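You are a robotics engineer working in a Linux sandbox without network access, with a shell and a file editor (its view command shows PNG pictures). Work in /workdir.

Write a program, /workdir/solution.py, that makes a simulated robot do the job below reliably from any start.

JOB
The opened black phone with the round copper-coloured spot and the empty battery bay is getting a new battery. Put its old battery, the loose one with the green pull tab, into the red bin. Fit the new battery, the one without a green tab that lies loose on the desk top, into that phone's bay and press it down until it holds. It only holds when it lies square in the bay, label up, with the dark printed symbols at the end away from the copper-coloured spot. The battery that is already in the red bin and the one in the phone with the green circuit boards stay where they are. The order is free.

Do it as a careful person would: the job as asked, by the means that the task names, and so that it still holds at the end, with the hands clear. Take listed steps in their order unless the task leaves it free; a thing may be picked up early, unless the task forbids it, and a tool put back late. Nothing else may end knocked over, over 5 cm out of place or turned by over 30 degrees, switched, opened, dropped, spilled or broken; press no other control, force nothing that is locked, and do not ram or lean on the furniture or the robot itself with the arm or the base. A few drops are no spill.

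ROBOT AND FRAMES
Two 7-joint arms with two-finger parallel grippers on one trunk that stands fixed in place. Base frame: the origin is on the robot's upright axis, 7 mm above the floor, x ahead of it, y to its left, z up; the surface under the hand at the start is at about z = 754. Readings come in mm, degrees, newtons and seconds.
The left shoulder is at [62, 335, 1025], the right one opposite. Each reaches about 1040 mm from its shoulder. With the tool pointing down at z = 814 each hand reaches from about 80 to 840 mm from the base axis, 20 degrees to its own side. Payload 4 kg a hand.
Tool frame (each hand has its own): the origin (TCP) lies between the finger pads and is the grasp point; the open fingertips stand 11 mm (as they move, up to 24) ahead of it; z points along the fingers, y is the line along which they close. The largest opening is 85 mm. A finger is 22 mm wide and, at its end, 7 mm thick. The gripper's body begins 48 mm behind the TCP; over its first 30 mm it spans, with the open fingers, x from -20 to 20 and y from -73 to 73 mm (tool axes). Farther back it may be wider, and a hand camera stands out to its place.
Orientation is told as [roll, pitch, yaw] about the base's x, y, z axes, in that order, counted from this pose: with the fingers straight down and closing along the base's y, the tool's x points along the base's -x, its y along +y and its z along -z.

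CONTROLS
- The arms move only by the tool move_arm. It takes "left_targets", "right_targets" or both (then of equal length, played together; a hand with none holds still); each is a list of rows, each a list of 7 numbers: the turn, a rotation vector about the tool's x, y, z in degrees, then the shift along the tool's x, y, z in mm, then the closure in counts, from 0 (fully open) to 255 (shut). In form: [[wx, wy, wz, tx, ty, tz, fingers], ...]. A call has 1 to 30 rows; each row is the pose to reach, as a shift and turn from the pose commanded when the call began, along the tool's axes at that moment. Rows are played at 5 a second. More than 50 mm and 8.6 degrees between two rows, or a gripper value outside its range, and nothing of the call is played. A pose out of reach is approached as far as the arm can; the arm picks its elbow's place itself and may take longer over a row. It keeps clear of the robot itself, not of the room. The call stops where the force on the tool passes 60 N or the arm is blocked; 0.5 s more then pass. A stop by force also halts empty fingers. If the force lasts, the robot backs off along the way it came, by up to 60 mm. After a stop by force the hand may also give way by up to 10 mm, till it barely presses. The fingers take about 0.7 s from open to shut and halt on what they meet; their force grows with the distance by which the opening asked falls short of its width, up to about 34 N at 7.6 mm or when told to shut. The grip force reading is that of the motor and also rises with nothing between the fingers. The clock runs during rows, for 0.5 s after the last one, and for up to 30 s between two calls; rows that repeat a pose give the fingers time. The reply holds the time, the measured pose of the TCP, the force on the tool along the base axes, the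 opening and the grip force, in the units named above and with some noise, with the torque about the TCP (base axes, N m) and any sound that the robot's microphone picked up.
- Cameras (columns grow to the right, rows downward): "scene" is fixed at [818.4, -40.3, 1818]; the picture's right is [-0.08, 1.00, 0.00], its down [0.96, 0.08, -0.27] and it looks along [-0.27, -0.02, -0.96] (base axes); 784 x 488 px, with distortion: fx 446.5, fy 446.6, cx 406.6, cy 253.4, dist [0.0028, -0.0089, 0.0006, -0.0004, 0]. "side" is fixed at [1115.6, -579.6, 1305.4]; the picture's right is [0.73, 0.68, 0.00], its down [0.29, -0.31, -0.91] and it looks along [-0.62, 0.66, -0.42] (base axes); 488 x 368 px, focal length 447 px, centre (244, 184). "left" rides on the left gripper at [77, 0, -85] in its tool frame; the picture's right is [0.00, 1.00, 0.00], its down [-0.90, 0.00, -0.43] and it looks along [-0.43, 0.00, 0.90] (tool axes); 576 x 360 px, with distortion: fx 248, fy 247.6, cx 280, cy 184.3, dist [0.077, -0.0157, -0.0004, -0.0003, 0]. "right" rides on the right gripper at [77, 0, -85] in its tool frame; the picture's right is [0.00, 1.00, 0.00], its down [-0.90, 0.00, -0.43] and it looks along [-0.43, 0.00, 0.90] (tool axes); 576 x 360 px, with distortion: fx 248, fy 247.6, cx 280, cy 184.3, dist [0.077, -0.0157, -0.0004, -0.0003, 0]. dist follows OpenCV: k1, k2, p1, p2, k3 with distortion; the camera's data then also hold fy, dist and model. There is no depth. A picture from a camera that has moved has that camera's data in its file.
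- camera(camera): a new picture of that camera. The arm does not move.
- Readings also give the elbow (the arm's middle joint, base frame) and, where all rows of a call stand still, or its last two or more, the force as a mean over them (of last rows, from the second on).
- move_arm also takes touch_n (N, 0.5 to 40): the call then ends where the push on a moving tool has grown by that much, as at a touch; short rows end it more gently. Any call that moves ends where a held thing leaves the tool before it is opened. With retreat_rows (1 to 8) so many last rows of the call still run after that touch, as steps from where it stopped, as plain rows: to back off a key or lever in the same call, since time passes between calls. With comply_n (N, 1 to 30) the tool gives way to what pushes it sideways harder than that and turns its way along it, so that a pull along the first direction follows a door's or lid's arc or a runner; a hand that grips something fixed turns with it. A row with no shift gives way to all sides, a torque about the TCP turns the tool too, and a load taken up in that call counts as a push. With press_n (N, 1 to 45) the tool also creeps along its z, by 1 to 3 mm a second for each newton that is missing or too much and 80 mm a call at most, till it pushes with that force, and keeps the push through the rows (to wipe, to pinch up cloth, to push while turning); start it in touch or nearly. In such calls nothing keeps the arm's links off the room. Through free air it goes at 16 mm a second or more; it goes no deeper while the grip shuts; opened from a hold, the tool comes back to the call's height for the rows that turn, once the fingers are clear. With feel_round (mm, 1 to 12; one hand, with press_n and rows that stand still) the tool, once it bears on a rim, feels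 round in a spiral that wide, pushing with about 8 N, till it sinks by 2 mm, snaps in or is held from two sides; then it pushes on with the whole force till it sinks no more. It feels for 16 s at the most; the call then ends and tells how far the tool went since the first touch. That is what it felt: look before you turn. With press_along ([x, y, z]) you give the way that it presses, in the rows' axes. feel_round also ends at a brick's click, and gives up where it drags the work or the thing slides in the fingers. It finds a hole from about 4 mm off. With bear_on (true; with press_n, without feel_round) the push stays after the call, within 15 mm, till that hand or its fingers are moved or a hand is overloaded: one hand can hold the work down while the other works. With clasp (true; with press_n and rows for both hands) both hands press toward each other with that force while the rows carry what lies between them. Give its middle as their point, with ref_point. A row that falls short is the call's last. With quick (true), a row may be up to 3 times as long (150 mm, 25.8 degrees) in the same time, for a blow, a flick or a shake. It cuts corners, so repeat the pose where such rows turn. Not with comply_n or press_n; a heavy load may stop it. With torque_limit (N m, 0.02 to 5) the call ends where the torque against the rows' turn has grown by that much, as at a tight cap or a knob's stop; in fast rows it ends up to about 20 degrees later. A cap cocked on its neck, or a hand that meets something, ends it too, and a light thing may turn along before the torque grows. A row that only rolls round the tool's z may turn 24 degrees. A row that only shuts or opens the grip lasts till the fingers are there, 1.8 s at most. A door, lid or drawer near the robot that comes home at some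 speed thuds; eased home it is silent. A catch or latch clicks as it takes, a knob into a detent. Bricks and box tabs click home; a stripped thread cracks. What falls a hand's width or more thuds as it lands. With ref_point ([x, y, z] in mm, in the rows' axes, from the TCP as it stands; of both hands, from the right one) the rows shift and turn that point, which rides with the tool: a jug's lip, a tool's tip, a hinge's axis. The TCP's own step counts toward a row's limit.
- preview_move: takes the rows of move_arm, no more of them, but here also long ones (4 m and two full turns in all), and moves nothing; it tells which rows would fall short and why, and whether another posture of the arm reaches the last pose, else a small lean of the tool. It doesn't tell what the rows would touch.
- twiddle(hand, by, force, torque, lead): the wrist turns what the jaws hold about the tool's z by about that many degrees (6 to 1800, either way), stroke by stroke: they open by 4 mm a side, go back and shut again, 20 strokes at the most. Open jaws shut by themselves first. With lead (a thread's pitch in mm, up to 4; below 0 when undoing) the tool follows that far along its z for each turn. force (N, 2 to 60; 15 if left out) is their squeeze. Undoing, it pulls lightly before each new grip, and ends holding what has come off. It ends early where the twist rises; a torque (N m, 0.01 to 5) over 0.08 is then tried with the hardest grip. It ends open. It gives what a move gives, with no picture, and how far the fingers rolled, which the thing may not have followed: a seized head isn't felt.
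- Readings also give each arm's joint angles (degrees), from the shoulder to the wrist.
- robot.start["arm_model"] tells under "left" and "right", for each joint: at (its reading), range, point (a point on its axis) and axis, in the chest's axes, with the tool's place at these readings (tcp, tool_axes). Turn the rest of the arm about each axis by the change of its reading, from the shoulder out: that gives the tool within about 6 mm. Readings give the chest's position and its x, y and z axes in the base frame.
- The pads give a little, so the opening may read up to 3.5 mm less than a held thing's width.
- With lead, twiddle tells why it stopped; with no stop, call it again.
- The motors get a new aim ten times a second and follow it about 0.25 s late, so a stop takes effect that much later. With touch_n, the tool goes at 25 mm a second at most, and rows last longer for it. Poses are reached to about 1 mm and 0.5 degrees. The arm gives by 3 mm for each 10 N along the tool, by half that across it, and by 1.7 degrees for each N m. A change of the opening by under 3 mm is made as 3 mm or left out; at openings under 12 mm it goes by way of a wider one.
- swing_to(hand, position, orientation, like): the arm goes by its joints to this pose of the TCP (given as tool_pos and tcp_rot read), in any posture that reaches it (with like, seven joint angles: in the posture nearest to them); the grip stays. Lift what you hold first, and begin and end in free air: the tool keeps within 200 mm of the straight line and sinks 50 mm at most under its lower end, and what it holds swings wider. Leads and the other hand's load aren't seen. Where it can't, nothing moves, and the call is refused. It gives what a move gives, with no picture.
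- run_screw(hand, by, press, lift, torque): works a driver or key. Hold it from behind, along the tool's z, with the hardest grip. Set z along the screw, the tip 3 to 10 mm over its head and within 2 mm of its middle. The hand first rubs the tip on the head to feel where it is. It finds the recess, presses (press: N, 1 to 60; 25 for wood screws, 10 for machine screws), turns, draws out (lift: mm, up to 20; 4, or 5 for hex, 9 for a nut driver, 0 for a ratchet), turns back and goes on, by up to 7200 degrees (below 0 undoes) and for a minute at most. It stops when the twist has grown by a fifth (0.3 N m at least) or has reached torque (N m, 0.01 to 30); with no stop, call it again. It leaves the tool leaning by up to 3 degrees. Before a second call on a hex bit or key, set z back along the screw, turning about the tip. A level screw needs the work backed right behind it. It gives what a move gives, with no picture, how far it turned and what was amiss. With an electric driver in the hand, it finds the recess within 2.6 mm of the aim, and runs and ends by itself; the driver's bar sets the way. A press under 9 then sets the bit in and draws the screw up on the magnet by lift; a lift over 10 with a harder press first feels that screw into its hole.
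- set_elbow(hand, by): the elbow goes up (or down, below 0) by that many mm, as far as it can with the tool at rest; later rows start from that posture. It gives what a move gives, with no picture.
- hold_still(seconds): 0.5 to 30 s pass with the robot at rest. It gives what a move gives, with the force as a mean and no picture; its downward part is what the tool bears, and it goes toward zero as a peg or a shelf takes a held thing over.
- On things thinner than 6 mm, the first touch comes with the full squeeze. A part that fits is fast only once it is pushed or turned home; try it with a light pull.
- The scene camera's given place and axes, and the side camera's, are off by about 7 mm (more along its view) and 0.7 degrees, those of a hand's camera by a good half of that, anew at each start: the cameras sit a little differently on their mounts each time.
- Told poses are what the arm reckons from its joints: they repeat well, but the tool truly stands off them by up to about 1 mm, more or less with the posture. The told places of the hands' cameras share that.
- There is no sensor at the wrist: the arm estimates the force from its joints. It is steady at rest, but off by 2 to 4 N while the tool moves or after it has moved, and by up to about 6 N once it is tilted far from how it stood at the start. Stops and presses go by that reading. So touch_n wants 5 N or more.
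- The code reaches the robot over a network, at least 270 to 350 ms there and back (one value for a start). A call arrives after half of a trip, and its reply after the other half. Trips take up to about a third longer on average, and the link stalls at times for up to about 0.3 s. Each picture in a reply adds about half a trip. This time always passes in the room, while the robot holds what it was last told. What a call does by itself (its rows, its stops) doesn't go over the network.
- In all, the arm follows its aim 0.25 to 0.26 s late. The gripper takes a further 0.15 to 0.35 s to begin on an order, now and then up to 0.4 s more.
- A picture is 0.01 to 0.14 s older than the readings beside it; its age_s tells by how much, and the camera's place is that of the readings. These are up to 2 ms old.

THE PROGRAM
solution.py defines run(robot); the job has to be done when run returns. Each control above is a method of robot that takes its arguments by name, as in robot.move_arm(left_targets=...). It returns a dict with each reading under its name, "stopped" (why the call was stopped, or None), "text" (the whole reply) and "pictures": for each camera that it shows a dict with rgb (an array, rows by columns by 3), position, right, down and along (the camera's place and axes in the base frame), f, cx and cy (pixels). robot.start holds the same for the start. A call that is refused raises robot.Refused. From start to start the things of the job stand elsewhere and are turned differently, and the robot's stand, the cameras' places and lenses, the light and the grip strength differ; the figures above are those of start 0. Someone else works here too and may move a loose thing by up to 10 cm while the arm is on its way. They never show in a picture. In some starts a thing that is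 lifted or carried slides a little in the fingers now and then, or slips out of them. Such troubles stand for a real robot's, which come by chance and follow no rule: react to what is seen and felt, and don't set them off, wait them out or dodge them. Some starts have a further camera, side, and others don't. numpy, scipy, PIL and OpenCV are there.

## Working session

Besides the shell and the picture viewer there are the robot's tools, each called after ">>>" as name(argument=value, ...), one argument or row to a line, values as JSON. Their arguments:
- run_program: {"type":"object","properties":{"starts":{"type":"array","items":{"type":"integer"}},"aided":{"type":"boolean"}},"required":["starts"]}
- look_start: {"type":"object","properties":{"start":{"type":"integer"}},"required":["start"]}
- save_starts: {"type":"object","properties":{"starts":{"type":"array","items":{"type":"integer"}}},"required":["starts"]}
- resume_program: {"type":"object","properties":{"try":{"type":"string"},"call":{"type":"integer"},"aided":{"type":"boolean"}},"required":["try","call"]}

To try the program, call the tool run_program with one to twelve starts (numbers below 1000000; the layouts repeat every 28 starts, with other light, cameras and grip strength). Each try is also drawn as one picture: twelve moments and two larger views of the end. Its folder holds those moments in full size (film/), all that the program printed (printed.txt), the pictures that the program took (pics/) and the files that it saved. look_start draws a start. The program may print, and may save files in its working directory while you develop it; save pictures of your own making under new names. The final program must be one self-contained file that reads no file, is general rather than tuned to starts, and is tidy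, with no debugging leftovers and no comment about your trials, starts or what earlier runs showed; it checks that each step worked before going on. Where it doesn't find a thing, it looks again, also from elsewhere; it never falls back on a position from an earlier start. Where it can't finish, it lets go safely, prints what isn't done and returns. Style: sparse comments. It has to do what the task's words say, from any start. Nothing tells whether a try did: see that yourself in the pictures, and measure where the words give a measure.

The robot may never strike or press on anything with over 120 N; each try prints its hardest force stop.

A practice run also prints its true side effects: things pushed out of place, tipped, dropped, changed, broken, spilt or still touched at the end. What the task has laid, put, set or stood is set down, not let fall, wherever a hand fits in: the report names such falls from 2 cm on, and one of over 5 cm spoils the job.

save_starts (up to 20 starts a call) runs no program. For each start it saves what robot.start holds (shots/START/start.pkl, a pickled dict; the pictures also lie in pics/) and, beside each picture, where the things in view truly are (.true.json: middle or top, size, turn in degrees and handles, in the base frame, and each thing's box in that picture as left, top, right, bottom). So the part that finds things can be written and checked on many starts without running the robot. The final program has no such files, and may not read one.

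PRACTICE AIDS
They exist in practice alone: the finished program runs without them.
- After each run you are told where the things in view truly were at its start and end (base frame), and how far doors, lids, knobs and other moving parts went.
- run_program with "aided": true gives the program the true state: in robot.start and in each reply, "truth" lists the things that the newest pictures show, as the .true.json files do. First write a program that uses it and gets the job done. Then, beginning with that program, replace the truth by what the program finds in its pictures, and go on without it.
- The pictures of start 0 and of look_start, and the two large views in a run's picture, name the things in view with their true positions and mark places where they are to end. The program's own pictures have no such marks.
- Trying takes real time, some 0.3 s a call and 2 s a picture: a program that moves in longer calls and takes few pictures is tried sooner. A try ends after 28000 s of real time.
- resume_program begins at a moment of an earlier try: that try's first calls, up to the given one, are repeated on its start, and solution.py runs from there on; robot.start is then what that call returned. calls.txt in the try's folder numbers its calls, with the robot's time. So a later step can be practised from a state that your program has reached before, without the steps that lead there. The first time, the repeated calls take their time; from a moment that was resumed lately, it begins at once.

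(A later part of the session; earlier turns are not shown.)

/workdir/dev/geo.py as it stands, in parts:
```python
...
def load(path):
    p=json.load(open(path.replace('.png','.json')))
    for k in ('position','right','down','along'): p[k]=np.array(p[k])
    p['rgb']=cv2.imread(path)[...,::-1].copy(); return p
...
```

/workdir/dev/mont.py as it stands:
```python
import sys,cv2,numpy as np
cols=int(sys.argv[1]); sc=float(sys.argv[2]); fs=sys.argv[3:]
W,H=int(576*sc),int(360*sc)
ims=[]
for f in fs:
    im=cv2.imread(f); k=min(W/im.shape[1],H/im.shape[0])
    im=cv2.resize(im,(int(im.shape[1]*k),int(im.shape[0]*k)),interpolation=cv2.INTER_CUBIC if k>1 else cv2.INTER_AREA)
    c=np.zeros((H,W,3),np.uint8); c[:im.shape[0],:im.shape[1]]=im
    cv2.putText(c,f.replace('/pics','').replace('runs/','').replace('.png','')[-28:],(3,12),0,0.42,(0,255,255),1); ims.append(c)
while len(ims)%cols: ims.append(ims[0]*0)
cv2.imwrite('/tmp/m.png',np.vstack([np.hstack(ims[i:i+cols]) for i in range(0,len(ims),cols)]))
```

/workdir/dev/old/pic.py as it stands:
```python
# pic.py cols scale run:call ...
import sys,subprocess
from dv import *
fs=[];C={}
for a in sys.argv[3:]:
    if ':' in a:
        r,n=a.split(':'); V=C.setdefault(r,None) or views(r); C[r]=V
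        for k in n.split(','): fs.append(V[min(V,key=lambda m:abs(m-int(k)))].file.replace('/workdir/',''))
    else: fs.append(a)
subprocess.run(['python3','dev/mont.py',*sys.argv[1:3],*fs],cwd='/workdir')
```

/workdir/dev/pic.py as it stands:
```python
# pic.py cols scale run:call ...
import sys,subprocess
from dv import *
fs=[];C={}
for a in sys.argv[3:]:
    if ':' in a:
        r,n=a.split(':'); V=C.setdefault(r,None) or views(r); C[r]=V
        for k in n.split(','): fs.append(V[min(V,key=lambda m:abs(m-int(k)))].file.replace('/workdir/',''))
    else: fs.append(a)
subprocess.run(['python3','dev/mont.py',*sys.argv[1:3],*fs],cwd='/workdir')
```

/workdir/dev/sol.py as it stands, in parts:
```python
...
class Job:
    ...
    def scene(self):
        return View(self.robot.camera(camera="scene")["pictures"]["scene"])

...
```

View /tmp/m.png

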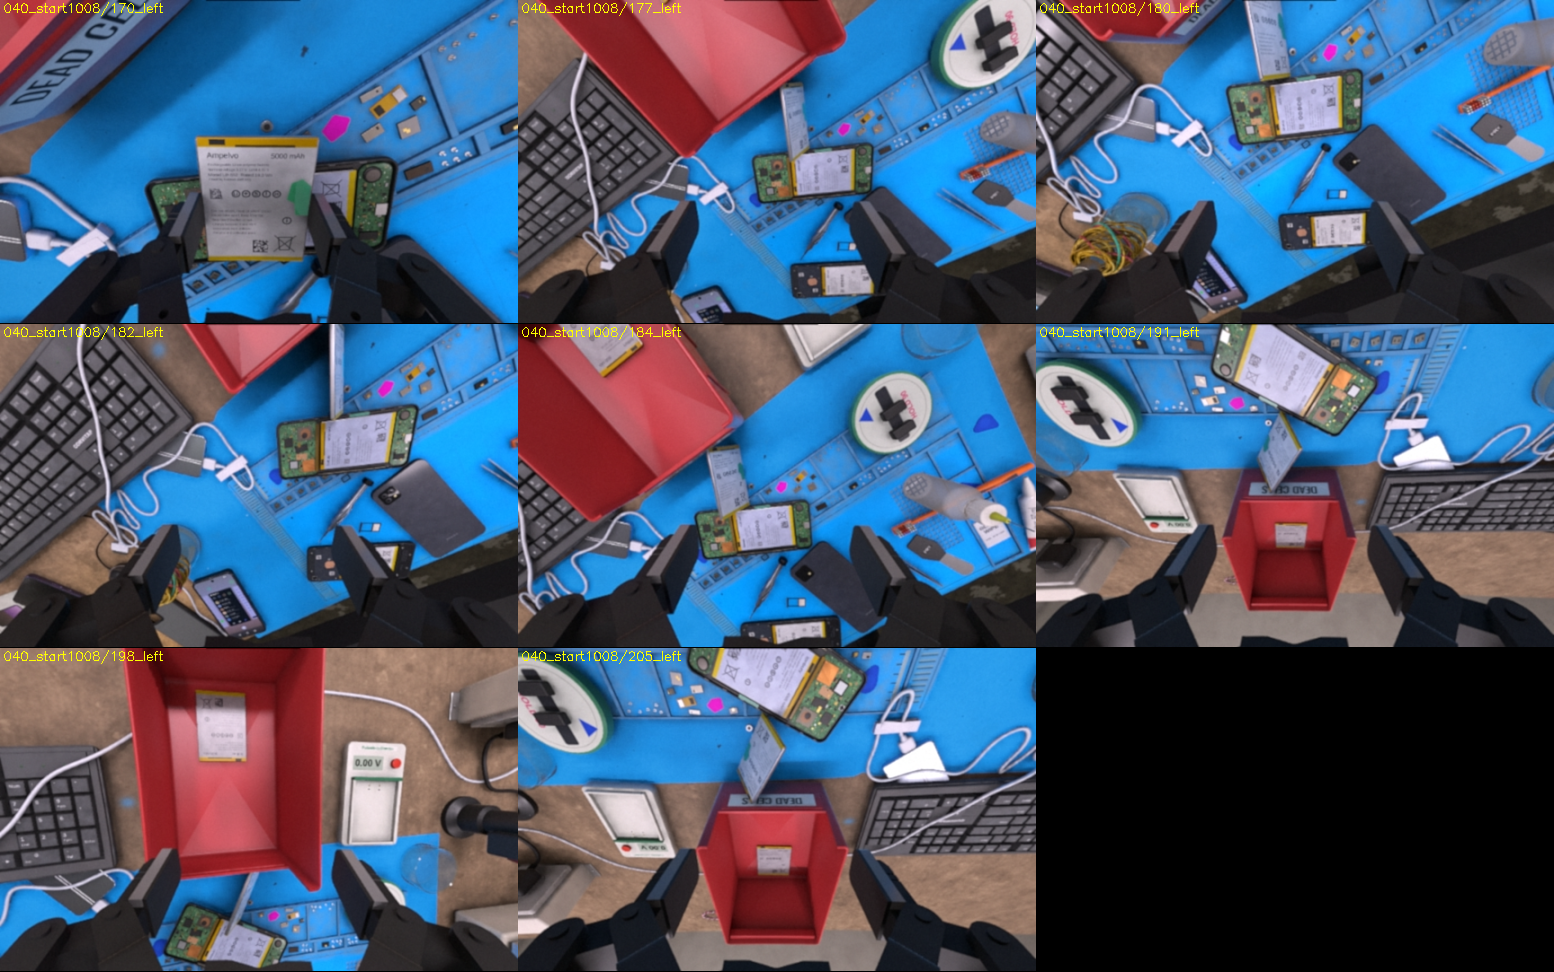

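```bash
cd /workdir/dev && cat p0_geometry.py p1_vision.py
```

```text
"""Swap a phone's battery: the old one goes into the red bin, the new one into the phone's bay."""
from collections import namedtuple
from contextlib import suppress
from itertools import product

import cv2
import numpy as np
from scipy.ndimage import gaussian_filter1d, map_coordinates
from scipy.optimize import least_squares
from scipy.spatial.transform import Rotation

UP = np.array([0.0, 0.0, 1.0])
TOOL_DOWN = np.diag([-1.0, 1.0, -1.0])
NOMINAL_DESK = 760.0


class Trouble(Exception):
    """A step did not work."""


class OutOfReach(Trouble):
    """An arm fell short of a pose."""


class Slip(Trouble):
    """A battery has left the fingers."""


# ---------------------------------------------------------------- geometry

def turn(vector):
    return Rotation.from_rotvec(np.asarray(vector, float), degrees=True).as_matrix()


def turn_vector(matrix):
    return Rotation.from_matrix(matrix).as_rotvec(degrees=True)


def wrap(angle):
    return (angle + 180.0) % 360.0 - 180.0


def heading(vector):
    return float(np.degrees(np.arctan2(vector[1], vector[0])))


def level_unit(vector):
    return np.multiply(vector, (1, 1, 0)) / (np.hypot(*vector[:2]) + 1e-9)


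def apart(a, b):
    """The level distance between two poses."""
    return float(np.hypot(*(a.p - b.p)[:2]))


class Pose:
    def __init__(self, p=(0, 0, 0), R=None):
        self.p = np.array(p, float)
        self.R = np.eye(3) if R is None else R

    @staticmethod
    def flat(x, y, z, yaw):
        return Pose((x, y, z), turn(UP * yaw))

    def __matmul__(self, other):
        return Pose(self(other.p), self.R @ other.R)

    def __call__(self, points):
        return np.asarray(points, float) @ self.R.T + self.p

    def inverse(self):
        return Pose(-self.R.T @ self.p, self.R.T)

    def shifted(self, by):
        return Pose(self.p + by, self.R)

    def at_height(self, z):
        return Pose((self.p[0], self.p[1], z), self.R)

    @property
    def yaw(self):
        return heading(self.R[:, 0])

    @property
    def tilt(self):
        return float(np.degrees(np.arccos(min(1.0, abs(self.R[2, 2])))))


class View:
    """A picture with its camera; mount corrects the camera's told place."""

    def __init__(self, picture, mount=None):
        axes = np.column_stack([picture[k] for k in ("right", "down", "along")])
        self.told = Pose(picture["position"], Rotation.from_matrix(axes).as_matrix())
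        self.pose = self.told @ (mount or Pose())
        self.rgb = np.ascontiguousarray(picture["rgb"], np.uint8)
        self.focal = np.array([picture["f"], picture.get("fy", picture["f"])], float)
        self.centre = np.array([picture["cx"], picture["cy"]], float)
        self.dist = np.array(picture.get("dist", np.zeros(5)), float)
        self.clear = np.ones(self.rgb.shape[:2], np.uint8)

    def _distort(self, xy):
        k1, k2, p1, p2, k3 = self.dist
        x, y = xy[..., 0], xy[..., 1]
        r = np.minimum(x * x + y * y, 3.0)
        gain = 1 + r * (k1 + r * (k2 + r * k3))
        return np.stack([x * gain + 2 * p1 * x * y + p2 * (r + 2 * x * x),
                         y * gain + 2 * p2 * x * y + p1 * (r + 2 * y * y)], -1)

    def project(self, points):
        local = self.pose.inverse()(points)
        xy = np.clip(local[..., :2] / np.maximum(local[..., 2:], 1e-3), -4, 4)
        return self._distort(xy) * self.focal + self.centre

    def undistort(self, pixels):
        seen = (np.asarray(pixels, float) - self.centre) / self.focal
        xy = seen.copy()
        for _ in range(10):
            xy += seen - self._distort(xy)
        return xy

    def sample(self, points, image=None):
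        """Colours at a 2D array of points, and which of them are in clear view."""
        uv = self.project(points).astype(np.float32)
        colours = cv2.remap(self.rgb if image is None else image, uv, None, cv2.INTER_LINEAR,
                            borderMode=cv2.BORDER_REPLICATE)
        return colours, cv2.remap(self.clear, uv, None, cv2.INTER_NEAREST) > 0


def grid(pose, half_x, half_y, step):
    """Points of a pose's xy plane; rows run along its x, columns along its y."""
    nx, ny = int(half_x / step), int(half_y / step)
    x, y = np.meshgrid(np.arange(-nx, nx + 1) * step, np.arange(-ny, ny + 1) * step, indexing="ij")
    return pose(np.stack([x, y, np.zeros_like(x)], -1))


# ---------------------------------------------------------------- hand camera calibration

def local_contrast(rgb, valid):
    grey = np.log(rgb.astype(np.float32).mean(-1) + 25)
    weight = valid.astype(np.float32)
    mean = cv2.GaussianBlur(grey * weight, (0, 0), 9) / (cv2.GaussianBlur(weight, (0, 0), 9) + 1e-4)
    detail = cv2.GaussianBlur((grey - mean) * weight, (0, 0), 0.9)
    return np.clip(128 + 130 * detail, 0, 255).astype(np.uint8)


def track_desk(views, plane):
    """Follows desk features from the first view into the others; gives rays and which are seen."""
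    points = grid(plane, 220, 280, 1.0)
    images, masks = [], []
    for view in views:
        rgb, valid = view.sample(points)
        images.append(local_contrast(rgb, valid))
        masks.append(cv2.erode(valid.astype(np.uint8), np.ones((17, 17), np.uint8), borderValue=0))
    corners = cv2.goodFeaturesToTrack(images[0], 600, 0.01, 7, mask=masks[0], blockSize=7)
    if corners is None:
        raise Trouble("the hand camera shows no features")
    rays, seen = [], []
    for view, image, mask in zip(views, images, masks):
        flow = dict(winSize=(15, 15), maxLevel=2)
        there, ok, _ = cv2.calcOpticalFlowPyrLK(images[0], image, corners, None, **flow)
        back, ok_back, _ = cv2.calcOpticalFlowPyrLK(image, images[0], there, None, **flow)
        at = there[:, 0, ::-1].T
        good = (ok & ok_back).ravel() > 0
        good &= np.linalg.norm(back - corners, axis=-1).ravel() < 0.5
        seen.append(good & (map_coordinates(mask, at, order=0) > 0))
        spots = np.stack([map_coordinates(points[..., k], at, order=1, mode="nearest") for k in range(3)], -1)
        rays.append(view.undistort(view.project(spots)))
    return np.array(rays), np.array(seen)


def calibrate(views, plane):
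    """Finds the correction of a hand camera's mount, and the height of the flat things on the desk."""
    rays, seen = track_desk(views, plane)

    def triangulate(x):
        poses = [view.told @ Pose(x[:3], turn(x[3:])) for view in views]
        normal, target = 1e-9 * np.eye(3), 0
        for pose, xy, ok in zip(poses, rays, seen):
            d = np.column_stack([xy, np.ones(len(xy))]) @ pose.R.T
            d /= np.linalg.norm(d, axis=1, keepdims=True)
            across = (np.eye(3) - d[:, :, None] * d[:, None, :]) * ok[:, None, None]
            normal, target = normal + across, target + across @ pose.p
        return poses, np.linalg.solve(normal, target[..., None])[..., 0]

    def misses(x):
        poses, points = triangulate(x)
        local = np.array([pose.inverse()(points) for pose in poses])
        return (local[..., :2] / local[..., 2:] - rays) * seen[..., None] * views[0].focal

    def residuals(x):
        return np.concatenate([misses(x)[seen].ravel(), x[:3] / 8, x[3:]])

    x = np.zeros(6)
    for limit in (2.5, 1.2, 0.8, 0.8):
        enough = seen.sum(0) >= 3
        if enough.sum() < 30:
            raise Trouble("too few desk features to calibrate the hand camera")
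        rays, seen = rays[:, enough], seen[:, enough]
        x = least_squares(residuals, x, loss="soft_l1", f_scale=0.4, max_nfev=15).x
        seen = seen & (np.linalg.norm(misses(x), axis=-1) < limit)
    heights = triangulate(x)[1][seen.sum(0) >= 3, 2]
    return Pose(x[:3], turn(x[3:])), float(np.percentile(heights[np.abs(heights - np.median(heights)) < 15], 15))


# ---------------------------------------------------------------- what the things look like

def whiteness(rgb):
    return rgb.min(-1)


def brightness(rgb):
    return rgb.max(-1)


def warmth(rgb):
    return np.maximum(rgb[..., 0] - rgb[..., 2], 0)


def coolness(rgb):
    return (rgb[..., 1] + rgb[..., 2]) / 2 - rgb[..., 0]


def greyness(rgb):
    return rgb.mean(-1)


def paleness(rgb):
    return (whiteness(rgb) + 10) / (brightness(rgb) + 10)


def yellowness(rgb):
    return 200 * np.clip((rgb[..., :2].min(-1) - rgb[..., 2]) / (brightness(rgb) + 10), 0, 1)


def redness(rgb):
    share = (rgb[..., 0] - rgb[..., 1] - np.abs(rgb[..., 1] - rgb[..., 2]) / 2) / (rgb[..., 0] + 15)
    return 400 * np.clip(share, 0.1, 0.4)


def colour(rgb):
    return 60 * np.log(rgb + 30)


def silveriness(rgb):
    return colour(np.minimum(whiteness(rgb), 150)) + 100 * paleness(rgb)


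def contrast(rgb):
    slopes = np.concatenate(np.gradient(colour(rgb), axis=(0, 1)), -1)
    return cv2.GaussianBlur(np.tanh((slopes ** 2).sum(-1) / 150), (0, 0), 0.8)


def outline(x, y, half_x, half_y):
    return np.array([(x - half_x, y - half_y), (x + half_x, y - half_y),
                     (x + half_x, y + half_y), (x - half_x, y + half_y)])


def edge(channel, a, b, count, z=0.0):
    """Sample points of an edge; the channel is higher on the left of the way from a to b."""
    a, b = np.array([*a, z], float), np.array([*b, z], float)
    points = a + ((np.arange(count) + 0.5) / count)[:, None] * (b - a)
    return channel, points, np.cross(b - a, UP) / np.linalg.norm(b - a)


def edges_round(channel, corners, count):
    return [edge(channel, a + 0.12 * (b - a), b - 0.12 * (b - a), count)
            for a, b in zip(corners, np.roll(corners, -1, axis=0))]


class Shape:
    """A flat thing seen from above: its coloured patches, and the edges by which it is measured."""

    def __init__(self, half, patches, edges, channels):
        self.half, self.patches, self.edges, self.channels = half, patches, edges, channels

    def draw(self, half_x, half_y, step, yaw=0.0):
        fine = 4
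        rows, cols = 2 * int(half_x / step) + 1, 2 * int(half_y / step) + 1
        canvas = np.full((rows * fine, cols * fine, 3), (40, 130, 170), np.uint8)
        for corners, paint in self.patches:
            at = (corners @ turn(UP * yaw)[:2, :2].T / step + (rows / 2, cols / 2)) * fine - 0.5
            cv2.fillPoly(canvas, [np.round(at[:, ::-1] * 16).astype(np.int32)], paint, shift=4)
        return cv2.resize(canvas, (cols, rows), interpolation=cv2.INTER_AREA).astype(np.float32)

    def features(self, rgb):
        return np.dstack([weight * channel(rgb) for channel, weight in self.channels])


# A battery's frame lies in the middle of its label, with x pointing away from the printed symbols.
BATTERY_WIDTH, BATTERY_THICKNESS = 62.0, 4.4
LABEL = outline(0, 0, 37.3, 30.1)
BATTERY = Shape(
    half=(42.0, BATTERY_WIDTH / 2),
    patches=[(outline(0, 0, 42, 30.7), (190, 170, 50)), (LABEL, (210, 210, 210)),
             (outline(-29, -2.4, 5, 5), (130, 130, 130)), (outline(-26.5, -18.2, 6, 4.5), (160, 160, 160)),
             (outline(9.5, 0, 2.3, 13.7), (165, 165, 165)), (outline(9.7, 22.5, 3.3, 3.3), (140, 140, 140)),
             (outline(40.3, 20, 1.5, 4), (60, 60, 60))],
    edges=edges_round(whiteness, LABEL, 20),
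    channels=[(whiteness, 1.0), (warmth, 2.0)])
SIDES_AND_TAPES = [BATTERY.edges[0], BATTERY.edges[2],
                   edge(yellowness, (37, 23), (37, -23), 20), edge(yellowness, (-37, -23), (-37, 23), 20)]
BATTERY_BACK = Shape(
    half=BATTERY.half,
    patches=[(outline(0, 0, *BATTERY.half), (150, 150, 150))],
    edges=edges_round(silveriness, outline(0, 0, *BATTERY.half), 20),
    channels=[(contrast, 1.0), (paleness, 1.0)])
BATTERY_CORNERS = np.array([(*xy, z) for xy in outline(0, 0, *BATTERY.half) for z in (0, -BATTERY_THICKNESS)])

# The phone's frame lies in the middle of its top, with x pointing toward the copper spot.
COPPER = np.array([(37.5, -1.3), (40.0, -7.9), (49.0, -8.6), (53.1, -4.5), (53.1, 2.4), (49.0, 6.8), (39.5, 5.2)])
STICKERS = [outline(41.6, 18.2, 4.0, 3.9), outline(63.3, -18.1, 4.0, 3.9)]
PHONE = Shape(
    half=(81.0, 36.5),
    patches=[(outline(0, 0, 81, 36.5), (50, 50, 52)), (outline(-13.7, 0, 43.5, 32), (65, 65, 65)),
             (COPPER, (205, 150, 115)), (outline(-23.6, 33.6, 3.7, 2.0), (140, 135, 90)),
             (outline(46.8, -12.6, 2.2, 2.2), (130, 135, 130)),
             *[(sticker, (175, 175, 175)) for sticker in STICKERS]],
    edges=[edge(coolness, (70, -37.1), (-70, -37.1), 28, -1), edge(coolness, (-70, 37.1), (70, 37.1), 28, -1),
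           edge(coolness, (81.6, 26), (81.6, -26), 12, -1), edge(coolness, (-81.6, -26), (-81.6, 26), 12, -1),
           *edges_round(greyness, COPPER, 2),
           *[e for sticker in STICKERS for e in edges_round(greyness, sticker, 3)]],
    channels=[(whiteness, 1.5), (warmth, 4.0), (brightness, 1.0)])
BAY = Pose((-13.9, -0.25, 0.0))

# The bin's frame lies in the middle of its rim, with x pointing away from its low front wall.
BIN_HALF, BIN_INSIDE, BIN_HEIGHT, BIN_FRONT = (117.0, 75.0), (111.0, 69.0), 126.0, 66.0
BIN_EDGES = [edge(redness, (-105, -75), (105, -75), 30), edge(redness, (105, 75), (-105, 75), 30),
             edge(redness, (117, -65), (117, 65), 20),
             edge(redness, (-117, 55), (-117, -55), 12, BIN_FRONT - BIN_HEIGHT)]


# ---------------------------------------------------------------- finding and measuring

FAR = (10, 5, 2.5, 1.5)
ANY_LIE = dict(reaches=(6, 4, 2.5, 1.5), height_play=8.0, tilt_play=5.0)
HELD = dict(reaches=FAR, side_play=0.1, height_play=1.5, tilt_play=2.5)


def find_edges(view, edges, pose, reach):
    """Looks across each model edge; gives the model points, their normals and the pixels found."""
    rgb = view.rgb.astype(np.float32)
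    light = 255 * (rgb / 255) ** 2.2
    images = {channel: channel(rgb if channel in (redness, yellowness, silveriness) else light)
              for channel in {e[0] for e in edges}}
    found, visible = [], 0
    for channel, points, normal in edges:
        at, across = pose(points), pose.R @ normal
        along = pose.R @ np.cross(UP, normal)
        pixel = 1 / max(np.linalg.norm(view.project(at.mean(0) + across) - view.project(at.mean(0))), 0.2)
        offsets = np.arange(-reach - 2 * pixel, reach + 2 * pixel, pixel / 4)
        lines = at[:, None] + offsets[:, None] * across
        strips = [view.sample(lines + k * pixel * along, images[channel]) for k in (-1, 0, 1)]
        clear = strips[1][1].all(1)
        fall = -gaussian_filter1d(sum(s[0] for s in strips) / 3, 4.0, axis=1, order=1, mode="nearest") * 4
        visible += clear.sum()
        for i in np.flatnonzero(clear):
            k = int(fall[i].argmax())
            if 0 < k < len(offsets) - 1 and fall[i, k] > 1.5:
                a, b, c = fall[i, k - 1:k + 2]
                shift = offsets[k] + pixel / 8 * (a - c) / min(a - 2 * b + c, -1e-9)
                found.append([*points[i], *normal, *view.project(at[i] + shift * across)])
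    found = np.array(found).reshape(-1, 8)
    return found[:, :3], found[:, 3:6], found[:, 6:], visible


def fit(views, edges, pose, reaches, side_play=50.0, height_play=1.0, tilt_play=0.01):
    """Moves a pose till the model's edges lie on those in the pictures; also gives the share that do."""
    play = np.array([50, side_play, height_play, tilt_play, tilt_play, 30], float)

    def moved(x):
        return pose @ Pose(x[:3] * play[:3], turn(x[3:] * play[3:]))

    def misses(x):
        now, out = moved(x), []
        for view, (points, normals, pixels, _) in zip(views, found):
            at = view.project(now(points))
            along = view.project(now(points + np.cross(UP, normals))) - at
            along /= np.linalg.norm(along, axis=1, keepdims=True) + 1e-9
            out.append((pixels - at)[:, 0] * along[:, 1] - (pixels - at)[:, 1] * along[:, 0])
        return np.concatenate(out)

    x = np.zeros(6)
    for reach in reaches:
        found = [find_edges(view, edges, moved(x), reach) for view in views]
        if sum(len(f[0]) for f in found) < 12:
            return pose, 0.0
        for scale in (2.0 * reach, reach, 0.4 * reach):
            weights = 1 / np.sqrt(1 + (misses(x) / max(scale, 0.5)) ** 4)
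            x = least_squares(lambda x: np.concatenate([misses(x) * weights, x]), x, max_nfev=4).x
    return moved(x), float((np.abs(misses(x)) < 1.0).sum() / sum(f[3] for f in found))


def search(view, shape, plane, half, count):
    """The places in a square of a plane that look most like a shape."""
    step, radius = 2.5, np.hypot(*shape.half) + 6
    points = grid(plane, half + radius, half + radius, step)
    rgb, valid = view.sample(grid(plane, half + radius + step, half + radius + step, step / 2))
    start = (len(rgb) - 2 * len(points) + 1) // 2
    pick = (slice(start, start + 2 * len(points) - 1, 2),) * 2
    image = shape.features(cv2.blur(rgb, (3, 3))[pick].astype(np.float32)) * valid[pick][..., None]
    best, best_yaw = np.full(image.shape[:2], -1.0), np.zeros(image.shape[:2])
    for yaw in range(0, 360, 8):
        extent = np.abs(turn(UP * yaw)[:2, :2]) @ shape.half + 6
        template = shape.features(shape.draw(*extent, step, yaw))
        score = cv2.matchTemplate(image, template, cv2.TM_CCOEFF_NORMED)
        score = np.pad(score, [(n // 2, n // 2) for n in template.shape[:2]], constant_values=-1)
        best_yaw[score > best] = yaw
        best = np.maximum(best, score)
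    best[~valid[pick]] = -1
    places = []
    while len(places) < count and best.max() > 0.3:
        at = np.unravel_index(best.argmax(), best.shape)
        places.append(Pose(points[at], plane.R @ turn(UP * best_yaw[at])))
        best[np.linalg.norm(points - points[at], axis=-1) < 45] = -1
    return places


def likeness(view, shape, pose, inset=(0.0, 2.0), from_x=-np.inf):
    """Correlation between a shape's face and the picture at that pose."""
    half = np.subtract(shape.half, inset)
    rows = grid(Pose(), *half, 1.0)[:, 0, 0] >= from_x
    seen, valid = view.sample(grid(pose, *half, 1.0)[rows])
    if valid.mean() < 0.4:
        return 0.0
    blur = max(1.0, 0.8 * np.linalg.norm(view.pose.p - pose.p) / view.focal[0])
    weight = valid[..., None].astype(np.float32).repeat(3, -1)
    details = []
    for image, sigma in ((seen.astype(np.float32), 1.0), (shape.draw(*half, 1.0)[rows], blur)):
        shading = cv2.GaussianBlur(image * weight, (0, 0), 10) / (cv2.GaussianBlur(weight, (0, 0), 10) + 1e-6)
        details.append(np.tanh((cv2.GaussianBlur(image, (0, 0), sigma) - shading)[valid].ravel() / 25))
    a, b = details
    return float(a @ b / (np.linalg.norm(a) * np.linalg.norm(b) + 1e-6))


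def colours_at(view, pose, x, y, half_x, half_y):
    rgb, valid = view.sample(grid(pose @ Pose((x, y, 0)), half_x, half_y, 1.0))
    return rgb[valid].astype(np.float32) if valid.mean() > 0.5 else None


def kind_of_battery(view, pose):
    """Tells 'old', 'new', 'binned' or 'fitted' (between green boards), or None if too much is hidden."""
    def green(rgb):
        return ((rgb[:, 0] < 0.9 * rgb[:, 1]) & (rgb[:, 2] < 0.85 * rgb[:, 1])).mean()

    label, flap, root = (colours_at(view, pose, *box) for box in ((-5, 5, 25, 18), (8, -24, 9, 4), (-1.5, -25, 2, 2)))
    if label is None or flap is None or root is None:
        return None
    gain = 200 / (np.percentile(label, 70, axis=0) + 1)
    # The tab's glossy flap can glare white, so its root counts too.
    if green(flap * gain) > 0.12 or green(root * gain) > 0.5:
        return "old"
    around = [colours_at(view, pose, *box) for box in
              ((-53, 0, 6, 26), (62, 0, 14, 28), (0, -36, 36, 2), (0, 36, 36, 2))]
    if any(part is None for part in around):
        return None
    if sum((redness(part * gain) > 70).mean() > 0.5 for part in around) >= 3:
        return "binned"
    return "fitted" if green(np.vstack(around[:2]) * gain) > 0.08 else "new"


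def measure_battery(view, guess, reaches=(5, 2.5, 1.5), **play):
    """A battery's pose near a guess, turned by its printed symbols; None if none is there."""
    for rough_edges in (SIDES_AND_TAPES, BATTERY.edges):
        pose = fit([view], rough_edges, guess, reaches[:-2], **play)[0]
        pose, share = fit([view], BATTERY.edges, pose, reaches[-2:], **play)
        if share > 0.6:
            pose = max((pose, pose @ Pose.flat(0, 0, 0, 180)), key=lambda p: likeness(view, BATTERY, p, (7, 4)))
            if likeness(view, BATTERY, pose) > 0.42 and likeness(view, BATTERY, pose, (7, 4)) > 0.25:
                return pose
    return None


def measure_back(view, guess, reaches=(5, 2.5, 1.5), **play):
    """The same for a battery that lies label down and shows its silver back."""
    pose, share = fit([view], BATTERY_BACK.edges, guess, reaches, **play)
    return pose if share > 0.75 else None


def shows_contacts(view, pose):
    """Whether a battery's two gold contacts show at either end."""
    for end in (-38, 38):
        spots = [colours_at(view, pose, end, y, 2, 2) for y in (-8, 8, -20, 20)]
        if all(spot is not None for spot in spots):
            gold = [yellowness(spot).mean() for spot in spots]
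            if min(gold[:2]) - max(gold[2:]) > 15:
                return True
    return False


def find_batteries(view, plane, half):
    poses = [measure_battery(view, guess, **ANY_LIE) for guess in search(view, BATTERY, plane, half, 10)]
    return [(kind_of_battery(view, pose), pose) for pose in poses if pose]


def find_leaning(view, wall):
    """Batteries that stand against a wall; its frame lies at its foot, with x pointing into it."""
    for spin, slope, gap in ((0, 65, 17), (0, 45, 33), (-35, 45, 43), (35, 45, 43)):
        plane = wall @ Pose((-gap, 0, 0.7 * slope), turn(UP * spin) @ turn((0, -slope, 0)))
        for guess in search(view, BATTERY, plane, 60, 4):
            pose = measure_battery(view, guess, FAR, height_play=20.0, tilt_play=15.0)
            if pose and pose.tilt > 15:
                yield kind_of_battery(view, pose), pose


def find_back(view, plane, half):
    poses = (measure_back(view, guess, **ANY_LIE) for guess in search(view, BATTERY_BACK, plane, half, 6))
    return next((pose for pose in poses if pose and shows_contacts(view, pose)), None)


def measure_phone(views, guess, reaches=(5, 2.5, 1.2), **play):
    pose, share = fit(views, PHONE.edges, guess, reaches, **play)
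    return pose if share > 0.45 and likeness(views[-1], PHONE, pose, (6, 6), 32) > 0.6 else None


def find_phone(view, plane, half):
    guesses = search(view, PHONE, plane, half, 4)
    for guess in guesses + [guess @ Pose.flat(0, 0, 0, 180) for guess in guesses]:
        pose = measure_phone([view], guess, height_play=4.0)
        if pose:
            return pose
    return None


def find_bin(view, desk):
    """The bin's rough pose: the one whose silhouette best covers a red patch."""
    step = 3.0
    points = grid(Pose((650, 0, desk + BIN_HEIGHT)), 480, 650, step)
    rgb, valid = view.sample(points)
    red = ((redness(cv2.blur(rgb, (3, 3)).astype(np.float32)) > 100) & valid).astype(np.uint8)
    red = cv2.morphologyEx(red, cv2.MORPH_OPEN, np.ones((3, 3), np.uint8))
    box = np.array([(*corner, z) for corner in outline(0, 0, *BIN_HALF) for z in (0, -BIN_HEIGHT)])

    def overlap(x, patch):
        rays = Pose.flat(x[0], x[1], desk + BIN_HEIGHT, x[2])(box) - view.pose.p
        shadow = view.pose.p + rays * (desk + BIN_HEIGHT - view.pose.p[2]) / rays[:, 2:]
        cells = np.round((shadow - points[0, 0])[:, 1::-1] / step * 16).astype(np.int32)
        model = cv2.fillConvexPoly(np.zeros_like(red), cv2.convexHull(cells), 1, shift=4) & valid
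        return np.count_nonzero(model & patch) / np.count_nonzero(model | patch)

    best, best_score = None, 0.7
    for contour in cv2.findContours(red, cv2.RETR_EXTERNAL, cv2.CHAIN_APPROX_SIMPLE)[0]:
        patch = cv2.fillConvexPoly(np.zeros_like(red), cv2.convexHull(contour), 1) & valid
        if patch.sum() * step ** 2 < 2.4 * BIN_HALF[0] * BIN_HALF[1]:
            continue
        middle = points[patch > 0].mean(0)
        x = max((np.array([*middle[:2], yaw]) for yaw in range(-90, 90, 15)), key=lambda x: overlap(x, patch))
        for size in (24, 24, 24, 12, 12, 12, 6, 6, 3, 3, 1.5):
            for axis in np.diag([1, 1, 0.4]):
                x = max((x + k * size * axis for k in (0, -1, 1)), key=lambda x: overlap(x, patch))
        if overlap(x, patch) > best_score:
            best_score = overlap(x, patch)
            best = Pose.flat(x[0], x[1], desk + BIN_HEIGHT, wrap(2 * x[2]) / 2)
    return best


def has_bin_moved(before, after, box):
    """Whether the later of two fixed views shows red round the bin where there was none."""
    points = grid(box.shifted(-UP * BIN_HEIGHT / 2), BIN_HALF[0] + 120, BIN_HALF[1] + 120, 2.0)
    was, now = (redness(cv2.blur(view.sample(points)[0], (3, 3)).astype(np.float32)) for view in (before, after))
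    near_red = cv2.dilate((was > 70).astype(np.uint8), np.ones((3, 3), np.uint8))
    return np.count_nonzero((now > 120) & (near_red == 0)) > 80


def clearance(box, points):
    """The least distance of points from the bin, taken as a block with a notch over its front wall."""
    local = box.inverse()(points)
    outside = np.column_stack([np.abs(local[:, :2]) - BIN_HALF, local[:, 2]])
    in_mouth = (local[:, 0] < 0) & (np.abs(local[:, 1]) < BIN_INSIDE[1] - 8)
    outside[in_mouth, 2] += BIN_HEIGHT - BIN_FRONT
    return float(outside.max(1).min())
```

```bash
cd /workdir/dev && cat p2_hand.py; cat build.sh debug.py dv.py x4.py x5.py
```

```text
# ---------------------------------------------------------------- the hands

FULL_OPENING = 85.3
CAMERA_PLACE = (77.0, 0.0, -85.0)


def fingertip(opening):
    """How far the fingertips stand ahead of the TCP; they swing forward as they close."""
    return float(np.sqrt(57.5 ** 2 - (opening / 2 - 5.7) ** 2) - 33.0)


def tool(position, yaw, lean=0.0):
    """The tool pointing down; a lean above 0 tips the wrist away from the camera's side."""
    return Pose(position, turn(UP * yaw) @ turn((0, lean, 0)) @ TOOL_DOWN)


def tool_yaw(pose):
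    return wrap(heading(pose.R[:, 1]) - 90)


def finger_points(opening):
    """Outer points of one finger with its links, in the tool frame."""
    pad, tip = opening / 2, fingertip(opening)
    profile = [(11, pad, tip), (11, pad + 8, tip), (11, pad + 14, tip - 8), (11, pad, tip - 42),
               (20, pad + 3, tip - 40), (20, pad + 15, tip - 40), (13, pad + 32, tip - 47),
               (8, max(pad + 32, 68), -60), (8, 70, -85), (20, 10, -70)]
    return np.array([(side * x, y, z) for x, y, z in profile for side in (-1, 1)], float)


def hand_points(opening):
    """Outer points of the whole hand with its cameras, in the tool frame."""
    finger = finger_points(opening)
    finger = np.linspace(finger[:-2], finger[2:], 5).reshape(-1, 3)
    body = [turn(UP * angle) @ (radius, 0, z) for angle in range(0, 360, 20)
            for radius, z in ((36, -90), (40, -120), (46, -145))]
    cameras = [(x, y, z) for x, z in ((40, -95), (60, -85), (76, -80), (92, -78), (100, -105)) for y in (-16, 0, 16)]
    fittings = [(x, share * y, z) for x, y, z in ((-58, 18, -80), (-40, 18, -80), (-58, 18, -122), (80, 46, -140))
                for share in (-1, -0.5, 0, 0.5, 1)]
    return np.vstack([finger, finger * (1, -1, 1), body, cameras, fittings])


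def tip_points(opening):
    return np.array([(x, y * opening / 2, fingertip(opening)) for x in (-11, 11) for y in (-1, 1)])


def with_tips_at(spot, yaw, lean, opening):
    """The tool pose whose fingertips just reach down to the origin of a frame."""
    local = tool((0, 0, 0), yaw, lean)
    tips = local(tip_points(opening))
    return spot @ local.shifted(-np.array([*tips.mean(0)[:2], tips[:, 2].min()]))


class Hand:
    def __init__(self, robot, side, readings):
        self.robot, self.side, self.readings = robot, side, readings
        self.outward = 1 if side == "left" else -1
        model = robot.start["arm_model"][side]
        joints = np.array(model["point"], float)
        self.shoulder = joints[1] + robot.start["chest position"]
        self.arm_length = np.linalg.norm(joints[3] - joints[1]) + np.linalg.norm(joints[5] - joints[3])
        self.hand_length = np.linalg.norm(model["tcp"] - joints[5])
        self.aim = self.pose
        self.closure = 0
        self.mount = None

    def read(self, name):
        return np.array(self.readings[f"{self.side}_{name}"], float)

    @property
    def pose(self):
        rotation = Rotation.from_euler("xyz", self.read("tcp_rot"), degrees=True).as_matrix()
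        return Pose(self.read("tool_pos"), rotation @ TOOL_DOWN)

    @property
    def opening(self):
        return float(self.read("gripper_width"))

    @property
    def holding(self):
        return abs(self.opening - BATTERY_WIDTH) < 5.5 and self.read("finger_force") > 8

    def spare_reach(self, pose):
        wrist = pose((0, 0, -self.hand_length))
        return self.arm_length - np.linalg.norm(wrist - self.shoulder)

    def within_reach(self, pose):
        """The pose, leaning toward the shoulder as far as the arm's length asks."""
        axis = np.cross(level_unit(pose.p - self.shoulder), UP)
        leaning = [Pose(pose.p, turn(axis * lean) @ pose.R) for lean in range(0, 46, 2)]
        return next((p for p in leaning if self.spare_reach(p) > 4), leaning[-1])

    def spin(self, start, goal, roll):
        """The turn about the vertical to a goal that keeps the wrist roll in range, and that roll."""
        swing = heading(goal.p - self.shoulder) - heading(start.p - self.shoulder)
        short = wrap(tool_yaw(goal) - tool_yaw(start))
        ways = [(by, roll + self.outward * (swing - by)) for by in (short, short - 360, short + 360)]
        return ways[0] if abs(ways[0][1]) < 185 or abs(swing - short) < 10 else min(ways, key=lambda way: abs(way[1]))

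    def play(self, rows, **options):
        rows = [[float(v) for v in row] + [self.closure] for row in rows]
        reply = self.robot.move_arm(**{f"{self.side}_targets": rows}, **options)
        self.readings.update(reply)
        return reply

    def move(self, *goals, speed=200.0, **options):
        """Goes through the goals in straight lines and comes to rest; gives the reason if it was stopped."""
        path, start, roll = [], self.aim, self.read("joint angles")[6]
        for goal in goals:
            spin, roll = self.spin(start, goal, roll)
            rest = turn_vector((turn(UP * spin) @ start.R).T @ goal.R)
            count = max(np.linalg.norm(goal.p - start.p) * 5 / speed, (abs(spin) + np.linalg.norm(rest)) / 8.0)
            pace = np.convolve(np.ones(int(count) + 1), [1] if options else [1, 1, 1])
            for share in np.cumsum(pace) / pace.sum():
                path.append(Pose(start.p + share * (goal.p - start.p),
                                 turn(UP * spin * share) @ start.R @ turn(rest * share)))
            start = goal
        path += path[-1:]
        for first in range(0, len(path), 30):
            part = path[first:first + 30]
            steps = [self.aim.inverse() @ pose for pose in part]
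            stopped = self.play([[*turn_vector(step.R), *step.p] for step in steps], **options)["stopped"]
            self.aim = min(part, key=lambda pose: np.linalg.norm(pose.p - self.pose.p)) if stopped else part[-1]
            if stopped or np.linalg.norm(self.aim.p - self.pose.p) > 10:
                break
        if np.linalg.norm(turn_vector(self.aim.R.T @ self.pose.R)) > 0.9:
            self.aim = self.pose
        elif stopped or np.linalg.norm(self.aim.p - self.pose.p) > 1.3:
            self.aim = Pose(self.pose.p, self.aim.R)
        return stopped

    def go(self, *goals, speed=200.0):
        stopped = self.move(*goals, speed=speed)
        if not stopped and np.linalg.norm(self.pose.p - goals[-1].p) > 2:
            stopped = self.move(goals[-1], speed=speed)
        if stopped:
            raise Trouble(f"the {self.side} hand was stopped ({stopped})")
        miss = goals[-1].inverse() @ self.pose
        if np.linalg.norm(miss.p) > 5 or np.linalg.norm(turn_vector(miss.R)) > 4:
            raise OutOfReach(f"the {self.side} arm fell short of a pose")

    def unwind(self, goal):
        """Swings the arm by its joints into an easy posture, elbow up, above the goal."""
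        bearing = heading(goal.p - self.shoulder)
        roll = float(np.clip(wrap(180 + self.outward * (bearing - tool_yaw(goal))), -170, 170))
        high = tool((*goal.p[:2], max(goal.p[2], self.pose.p[2]) + 40), bearing + self.outward * (180 - roll))
        high = high.shifted(1.3 * min(0, self.spare_reach(high) - 40) * level_unit(high.p - self.shoulder))
        self.move(self.aim.at_height(high.p[2]))
        self.readings.update(self.robot.swing_to(
            hand=self.side, position=high.p.tolist(), orientation=[0, 0, tool_yaw(high)],
            like=[-self.outward * bearing, 25, 0, 80, 0, 75, roll]))
        self.aim = self.pose

    def fly(self, goal):
        """A move high over the desk, which leaves the arm in an easy posture."""
        with suppress(OutOfReach):
            self.go(goal)
            if abs(self.read("joint angles")[2]) < 80:
                return
        self.unwind(goal)
        self.go(goal)

    def trim(self, position, tolerance):
        """Takes out what the joints' friction leaves of a move."""
        for _ in range(4):
            miss = position - self.pose.p
            if np.all(np.abs(miss) < tolerance):
                break
            self.go(self.aim.shifted(0.7 * miss))

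    def feel(self, shift, speed=10.0, force=6.0):
        """Moves till something is felt; tells whether it was."""
        return bool(self.move(self.aim.shifted(shift), speed=speed, touch_n=force))

    def press(self, force, seconds):
        """Pushes along the tool; tells whether a catch was heard."""
        text = self.play([np.zeros(6)] * int(5 * seconds), press_n=force)["text"]
        return any(line.startswith("heard") and ("snap" in line or "click" in line) for line in text.splitlines())

    def set_opening(self, *openings):
        for opening in openings:
            closure = int(np.clip(round(255 * (1 - opening / FULL_OPENING)), 0, 255))
            if closure != self.closure or abs(self.opening - opening) > 3:
                self.closure = closure
                self.play([np.zeros(6)])

    def look(self, held=None):
        """A picture by the hand's camera, without the fingers and a battery held at that pose."""
        view = View(self.robot.camera(camera=self.side)["pictures"][self.side], self.mount)
        blocks = [finger_points(self.opening) * (1, side, 1) for side in (-1, 1)]
        if held:
            blocks.append(held([(*corner, 0) for corner in outline(0, 0, *BATTERY.half)]))
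        for block in blocks:
            hull = cv2.convexHull(np.round(view.project(self.pose(block))).astype(np.int32))
            cv2.fillConvexPoly(view.clear, hull, 0)
            cv2.polylines(view.clear, [hull], True, 0, 8 if self.mount else 36)
        return view

#!/bin/bash
cd /workdir/dev; cat p[0-9]_*.py > sol.py
if [ "$1" = final ]; then grep -v '^ *print("' sol.py > ../solution.py; else cat sol.py $1 debug.py > ../solution.py; fi


np.set_printoptions(suppress=True, precision=2, linewidth=200)
Pose.__repr__ = lambda s: f"<{s.p} yaw {s.yaw:.2f} tilt {s.tilt:.1f}>"
import pickle as _pk, traceback as _tb, sys as _sys
class _Spy:
    def __init__(s, r):
        s.r, s.start, s.Refused, s.n, s.T = r, r.start, r.Refused, 0, {}
        s.truth(r.start)
    def truth(s, rep):
        for t in rep.get('truth') or []:
            if t['name'] in ('green-tab battery', 'new battery', 'opened black phone', 'red battery bin'):
                v = (t['centre'], t['yaw'], t['tilt'])
                if s.T.get(t['name']) != v: print('      TRUE', t['name'], *v)
                s.T[t['name']] = v
    def __getattr__(s, name):
        def call(**k):
            rep = getattr(s.r, name)(**k); s.n += 1
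            if name == 'camera': print(f'  #{s.n} cam', k['camera'])
            elif 't' in rep:
                side = 'left' if 'left_targets' in k else 'right' if 'right_targets' in k else getattr(_Spy, 'side', 'left'); _Spy.side = side
                g = lambda n: rep[f'{side}_{n}']
                extra = [l.replace('the force on the tool changed by as much as was asked; the commanded pose now lies on the row'+chr(39)+'s line, as far along as the tool got','TOUCH') for l in rep['text'].split('\n') if not l.startswith(('left', 'right', 'chest', 't:'))]
                print(f'  #{s.n} t{rep["t"]} {side[0]}', g('tool_pos'), g('tcp_rot'), 'F', g('force'), 'w', g('gripper_width'), g('finger_force'), 'J' + ','.join(str(round(j)) for j in g('joint angles')), *[f'{a}={b}' for a, b in k.items() if 'targets' not in a], *extra)
            s.truth(rep)
            return rep
        return call
def _trace(name, depth=[0]):
    f = globals()[name]
    def g(*a, **k):
        depth[0] += 1
        try: r = f(*a, **k)
        finally: depth[0] -= 1
        if depth[0] == 0: print('   ', name, r if name != 'calibrate' else (r[0].p, turn_vector(r[0].R), r[1]))
        return r
    globals()[name] = g
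for _n in ('calibrate', 'fit', 'measure_battery', 'find_batteries', 'find_back', 'measure_back', 'has_bin_moved', 'measure_phone', 'find_phone', 'find_bin'): _trace(_n)
_views = {}
_look = Hand.look
def _look2(s, *a, **k):
    v = _look(s, *a, **k); _views[s.robot.n] = dict(side=s.side, p=v.pose.p, R=v.pose.R, tp=s.pose.p, tR=s.pose.R, w=s.opening, clear=cv2.imencode('.png', v.clear)[1], told=(v.told.p, v.told.R)); return v
Hand.look = _look2
_run = run
def run(robot):
    out = _sys.stdout; _sys.stdout = open('log.txt', 'w', buffering=1)
    try: _run(_Spy(robot))
    except Exception: print('CRASH', _tb.format_exc())
    finally:
        _sys.stdout = out; _pk.dump(_views, open('views.pkl', 'wb'))
        print(''.join([l[:160] for l in open('log.txt') if l.startswith(('CRASH', 'Not', 'Done', 'Retry'))][-8:]))
from sol import *
import pickle,glob,json
from geo import load,save
np.set_printoptions(suppress=True,precision=2,linewidth=200)
Pose.__repr__ = lambda s: f"<{s.p} yaw {s.yaw:.2f} tilt {s.tilt:.1f}>"
def views(run):
    d=(glob.glob(f'/workdir/runs/{run}') or sorted(glob.glob(f'/workdir/runs/{run}*')))[-1]
    V=pickle.load(open(d+'/views.pkl','rb')); out={}
    files=[f for f in sorted(glob.glob(d+'/pics/*.png')) if not f.split('/')[-1].startswith('000') and ('left' in f or 'right' in f)]
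    for n,r in V.items():
        for f in files:
            if np.allclose(json.load(open(f[:-3]+'json'))['position'],r['told'][0],atol=1e-3):
                v=View(load(f)); v.pose=Pose(r['p'],r['R']); v.clear=cv2.imdecode(r['clear'],0); v.tool=Pose(r['tp'],r['tR']); v.w=r['w']; v.side=r['side']; v.file=f
                out[n]=v; files=files[files.index(f)+1:]; break
    return out
def edge_offsets(V,edges,pose,reach=1.5):
    # per edge: outward offset and height that best explain all views
    for i,e in enumerate(edges):
        A,b,per=[],[],[]
        for v in V:
            pts,nrm,px,_=find_edges(v,[e],pose,reach)[:4]
            if len(pts)<max(1,len(e[1])//3): per.append(np.nan); continue
            ray=np.column_stack([v.undistort(px),np.ones(len(px))])@v.pose.R.T@pose.R; c=pose.inverse()(v.pose.p)
            hit=c+ray*((pts[:,2]-c[2])/ray[:,2])[:,None]
            o=np.median(((hit-pts)*nrm).sum(1)); s=np.median((ray*nrm).sum(1)/ray[:,2])
            A.append([1,-s]); b.append(o); per.append(o)
        x=np.linalg.lstsq(np.array(A+[[0,0.1]]),np.array(b+[0]),rcond=None)[0]
        yield i,e,x,np.array(per)


_init = Job.__init__
def _init2(self, robot):
    _init(self, robot)
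    self.dropped.add('old'); self.places['old'] = Pose((*self.hands[0].pose.p[:2], 770))
Job.__init__ = _init2
Job.fit_new_battery = lambda self: None


class _End(Exception): pass
def _put(self):
    hand, box = self.hand, self.places['bin']
    before, raised, over = self.way_into_bin()
    self.carry("old", *self.way_from_bin(), before)
    y = round(self.trail[0].p[1])
    d = min({108: -38, 158: -28, 203: -18, 167: -9, 123: -1}.items(), key=lambda kv: abs(kv[0] - y))[1]
    xa, xb = (box.inverse()((p @ self.held).p)[0] + 117 for p in (raised, over))
    s = (d - xa) / (xb - xa)
    self.carry("old", raised, Pose(raised.p + s * (over.p - raised.p), raised.R @ turn(s * turn_vector(raised.R.T @ over.R))))
    hand.set_opening(85); hand.look(); self.held = None; self.rise(hand)
    for shift in ((0, 0), (-90, 0), (-150, 0), (-90, 80)):
        self.travel(tool(self.places['old'].p + (*shift, 0), tool_yaw(hand.aim)) @ Pose((-40, 0, 0))); hand.look()
    print('Done', d, self.robot.T['green-tab battery'], box)
    raise _End
Job.put_in_bin = _put
def run(robot):
    try: Job(robot).bin_old_battery()
    except _End: pass
```

```bash
cd /workdir/runs; sed -n 138,160p 040_start1008/calls.txt | tr '\n' ';'; echo; cat 040_start53/printed.txt; tail -32 040_start53/calls.txt | tr '\n' ';'; cd /workdir; python3 - <<'E'
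import json,glob
seen={}
for f in sorted(glob.glob('shots/*/pics/*scene.true.json')):
    J=json.load(open(f)); J=J if isinstance(J,list) else J.get('things',J)
    for t in J:
        c=t.get('centre') or t.get('top'); s=t['size']
        if c[2]+s[2]/2>860: seen.setdefault(t['name'],[]).append((c,s))
import numpy as np
for k,v in seen.items():
    c=np.array([a for a,b in v]); print(k,len(v),c.min(0),c.max(0),v[0][1])
E
```

```text
138 248.1 s camera;139 250.4 s move_arm;140 250.7 s camera;141 254.8 s move_arm;142 255.1 s camera;143 255.8 s camera;144 258.4 s move_arm;145 259.8 s move_arm;146 262.4 s move_arm;147 263.8 s move_arm;148 265.6 s move_arm;149 265.9 s camera;150 270.8 s move_arm;151 271.1 s camera;152 275.1 s move_arm;153 275.4 s camera;154 279.9 s move_arm;155 280.2 s camera;156 284.7 s move_arm;157 287.1 s move_arm;158 288.6 s move_arm;159 295.2 s swing_to;160 297.2 s move_arm;
Retry: the new battery slipped out of the fingers
Retry: the new battery slipped out of the fingers
Retry: the new battery slipped out of the fingers
Done: the new battery lies square in the bay and has snapped in
Retry: the old battery slipped out of the fingers
Retry: the old battery slipped out of the fingers
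Retry: the old battery slipped out of the fingers
Done: the old battery lies in the bin
224 423.8 s move_arm;225 425.4 s move_arm;226 427.2 s move_arm;227 428.7 s move_arm;228 430.3 s move_arm;229 431.9 s move_arm;230 433.4 s move_arm;231 433.9 s camera;232 436.1 s move_arm;233 436.5 s camera;234 439.9 s move_arm;235 440.4 s camera;236 441.1 s camera;237 444.8 s move_arm;238 446.4 s move_arm;239 449.1 s move_arm;240 450.5 s move_arm;241 454.8 s move_arm;242 458.2 s move_arm;243 458.5 s camera;244 463.0 s move_arm;245 463.5 s camera;246 467.8 s move_arm;247 468.3 s camera;248 473.6 s move_arm;249 473.9 s camera;250 480.6 s move_arm;251 481.0 s camera;252 488.8 s move_arm;253 489.1 s camera;254 493.6 s move_arm;255 495.4 s move_arm;Traceback (most recent call last):
  File "<stdin>", line 6, in <module>
KeyError: 'size'
```

```bash
cd /workdir/runs; ls 040_start53/film 040_start53/pics | tail -32 | tr '\n' ' '; cd ../dev; python3 pic.py 3 0.9 $(cd ..; ls runs/040_start53/pics/*left.png runs/040_start53/pics/*right.png | sort -t/ -k4 | tail -6)
```

```text
241_left.json 241_left.png 243_left.json 243_left.png 250_left.json 250_left.png 253_left.json 253_left.png 255_left.json 255_left.png 258_left.json 258_left.png 268_left.json 268_left.png 270_left.json 270_left.png 273_left.json 273_left.png 274_scene.json 274_scene.png 281_right.json 281_right.png 283_right.json 283_right.png 286_right.json 286_right.png 288_right.json 288_right.png 290_right.json 290_right.png 292_right.json 292_right.png 
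```

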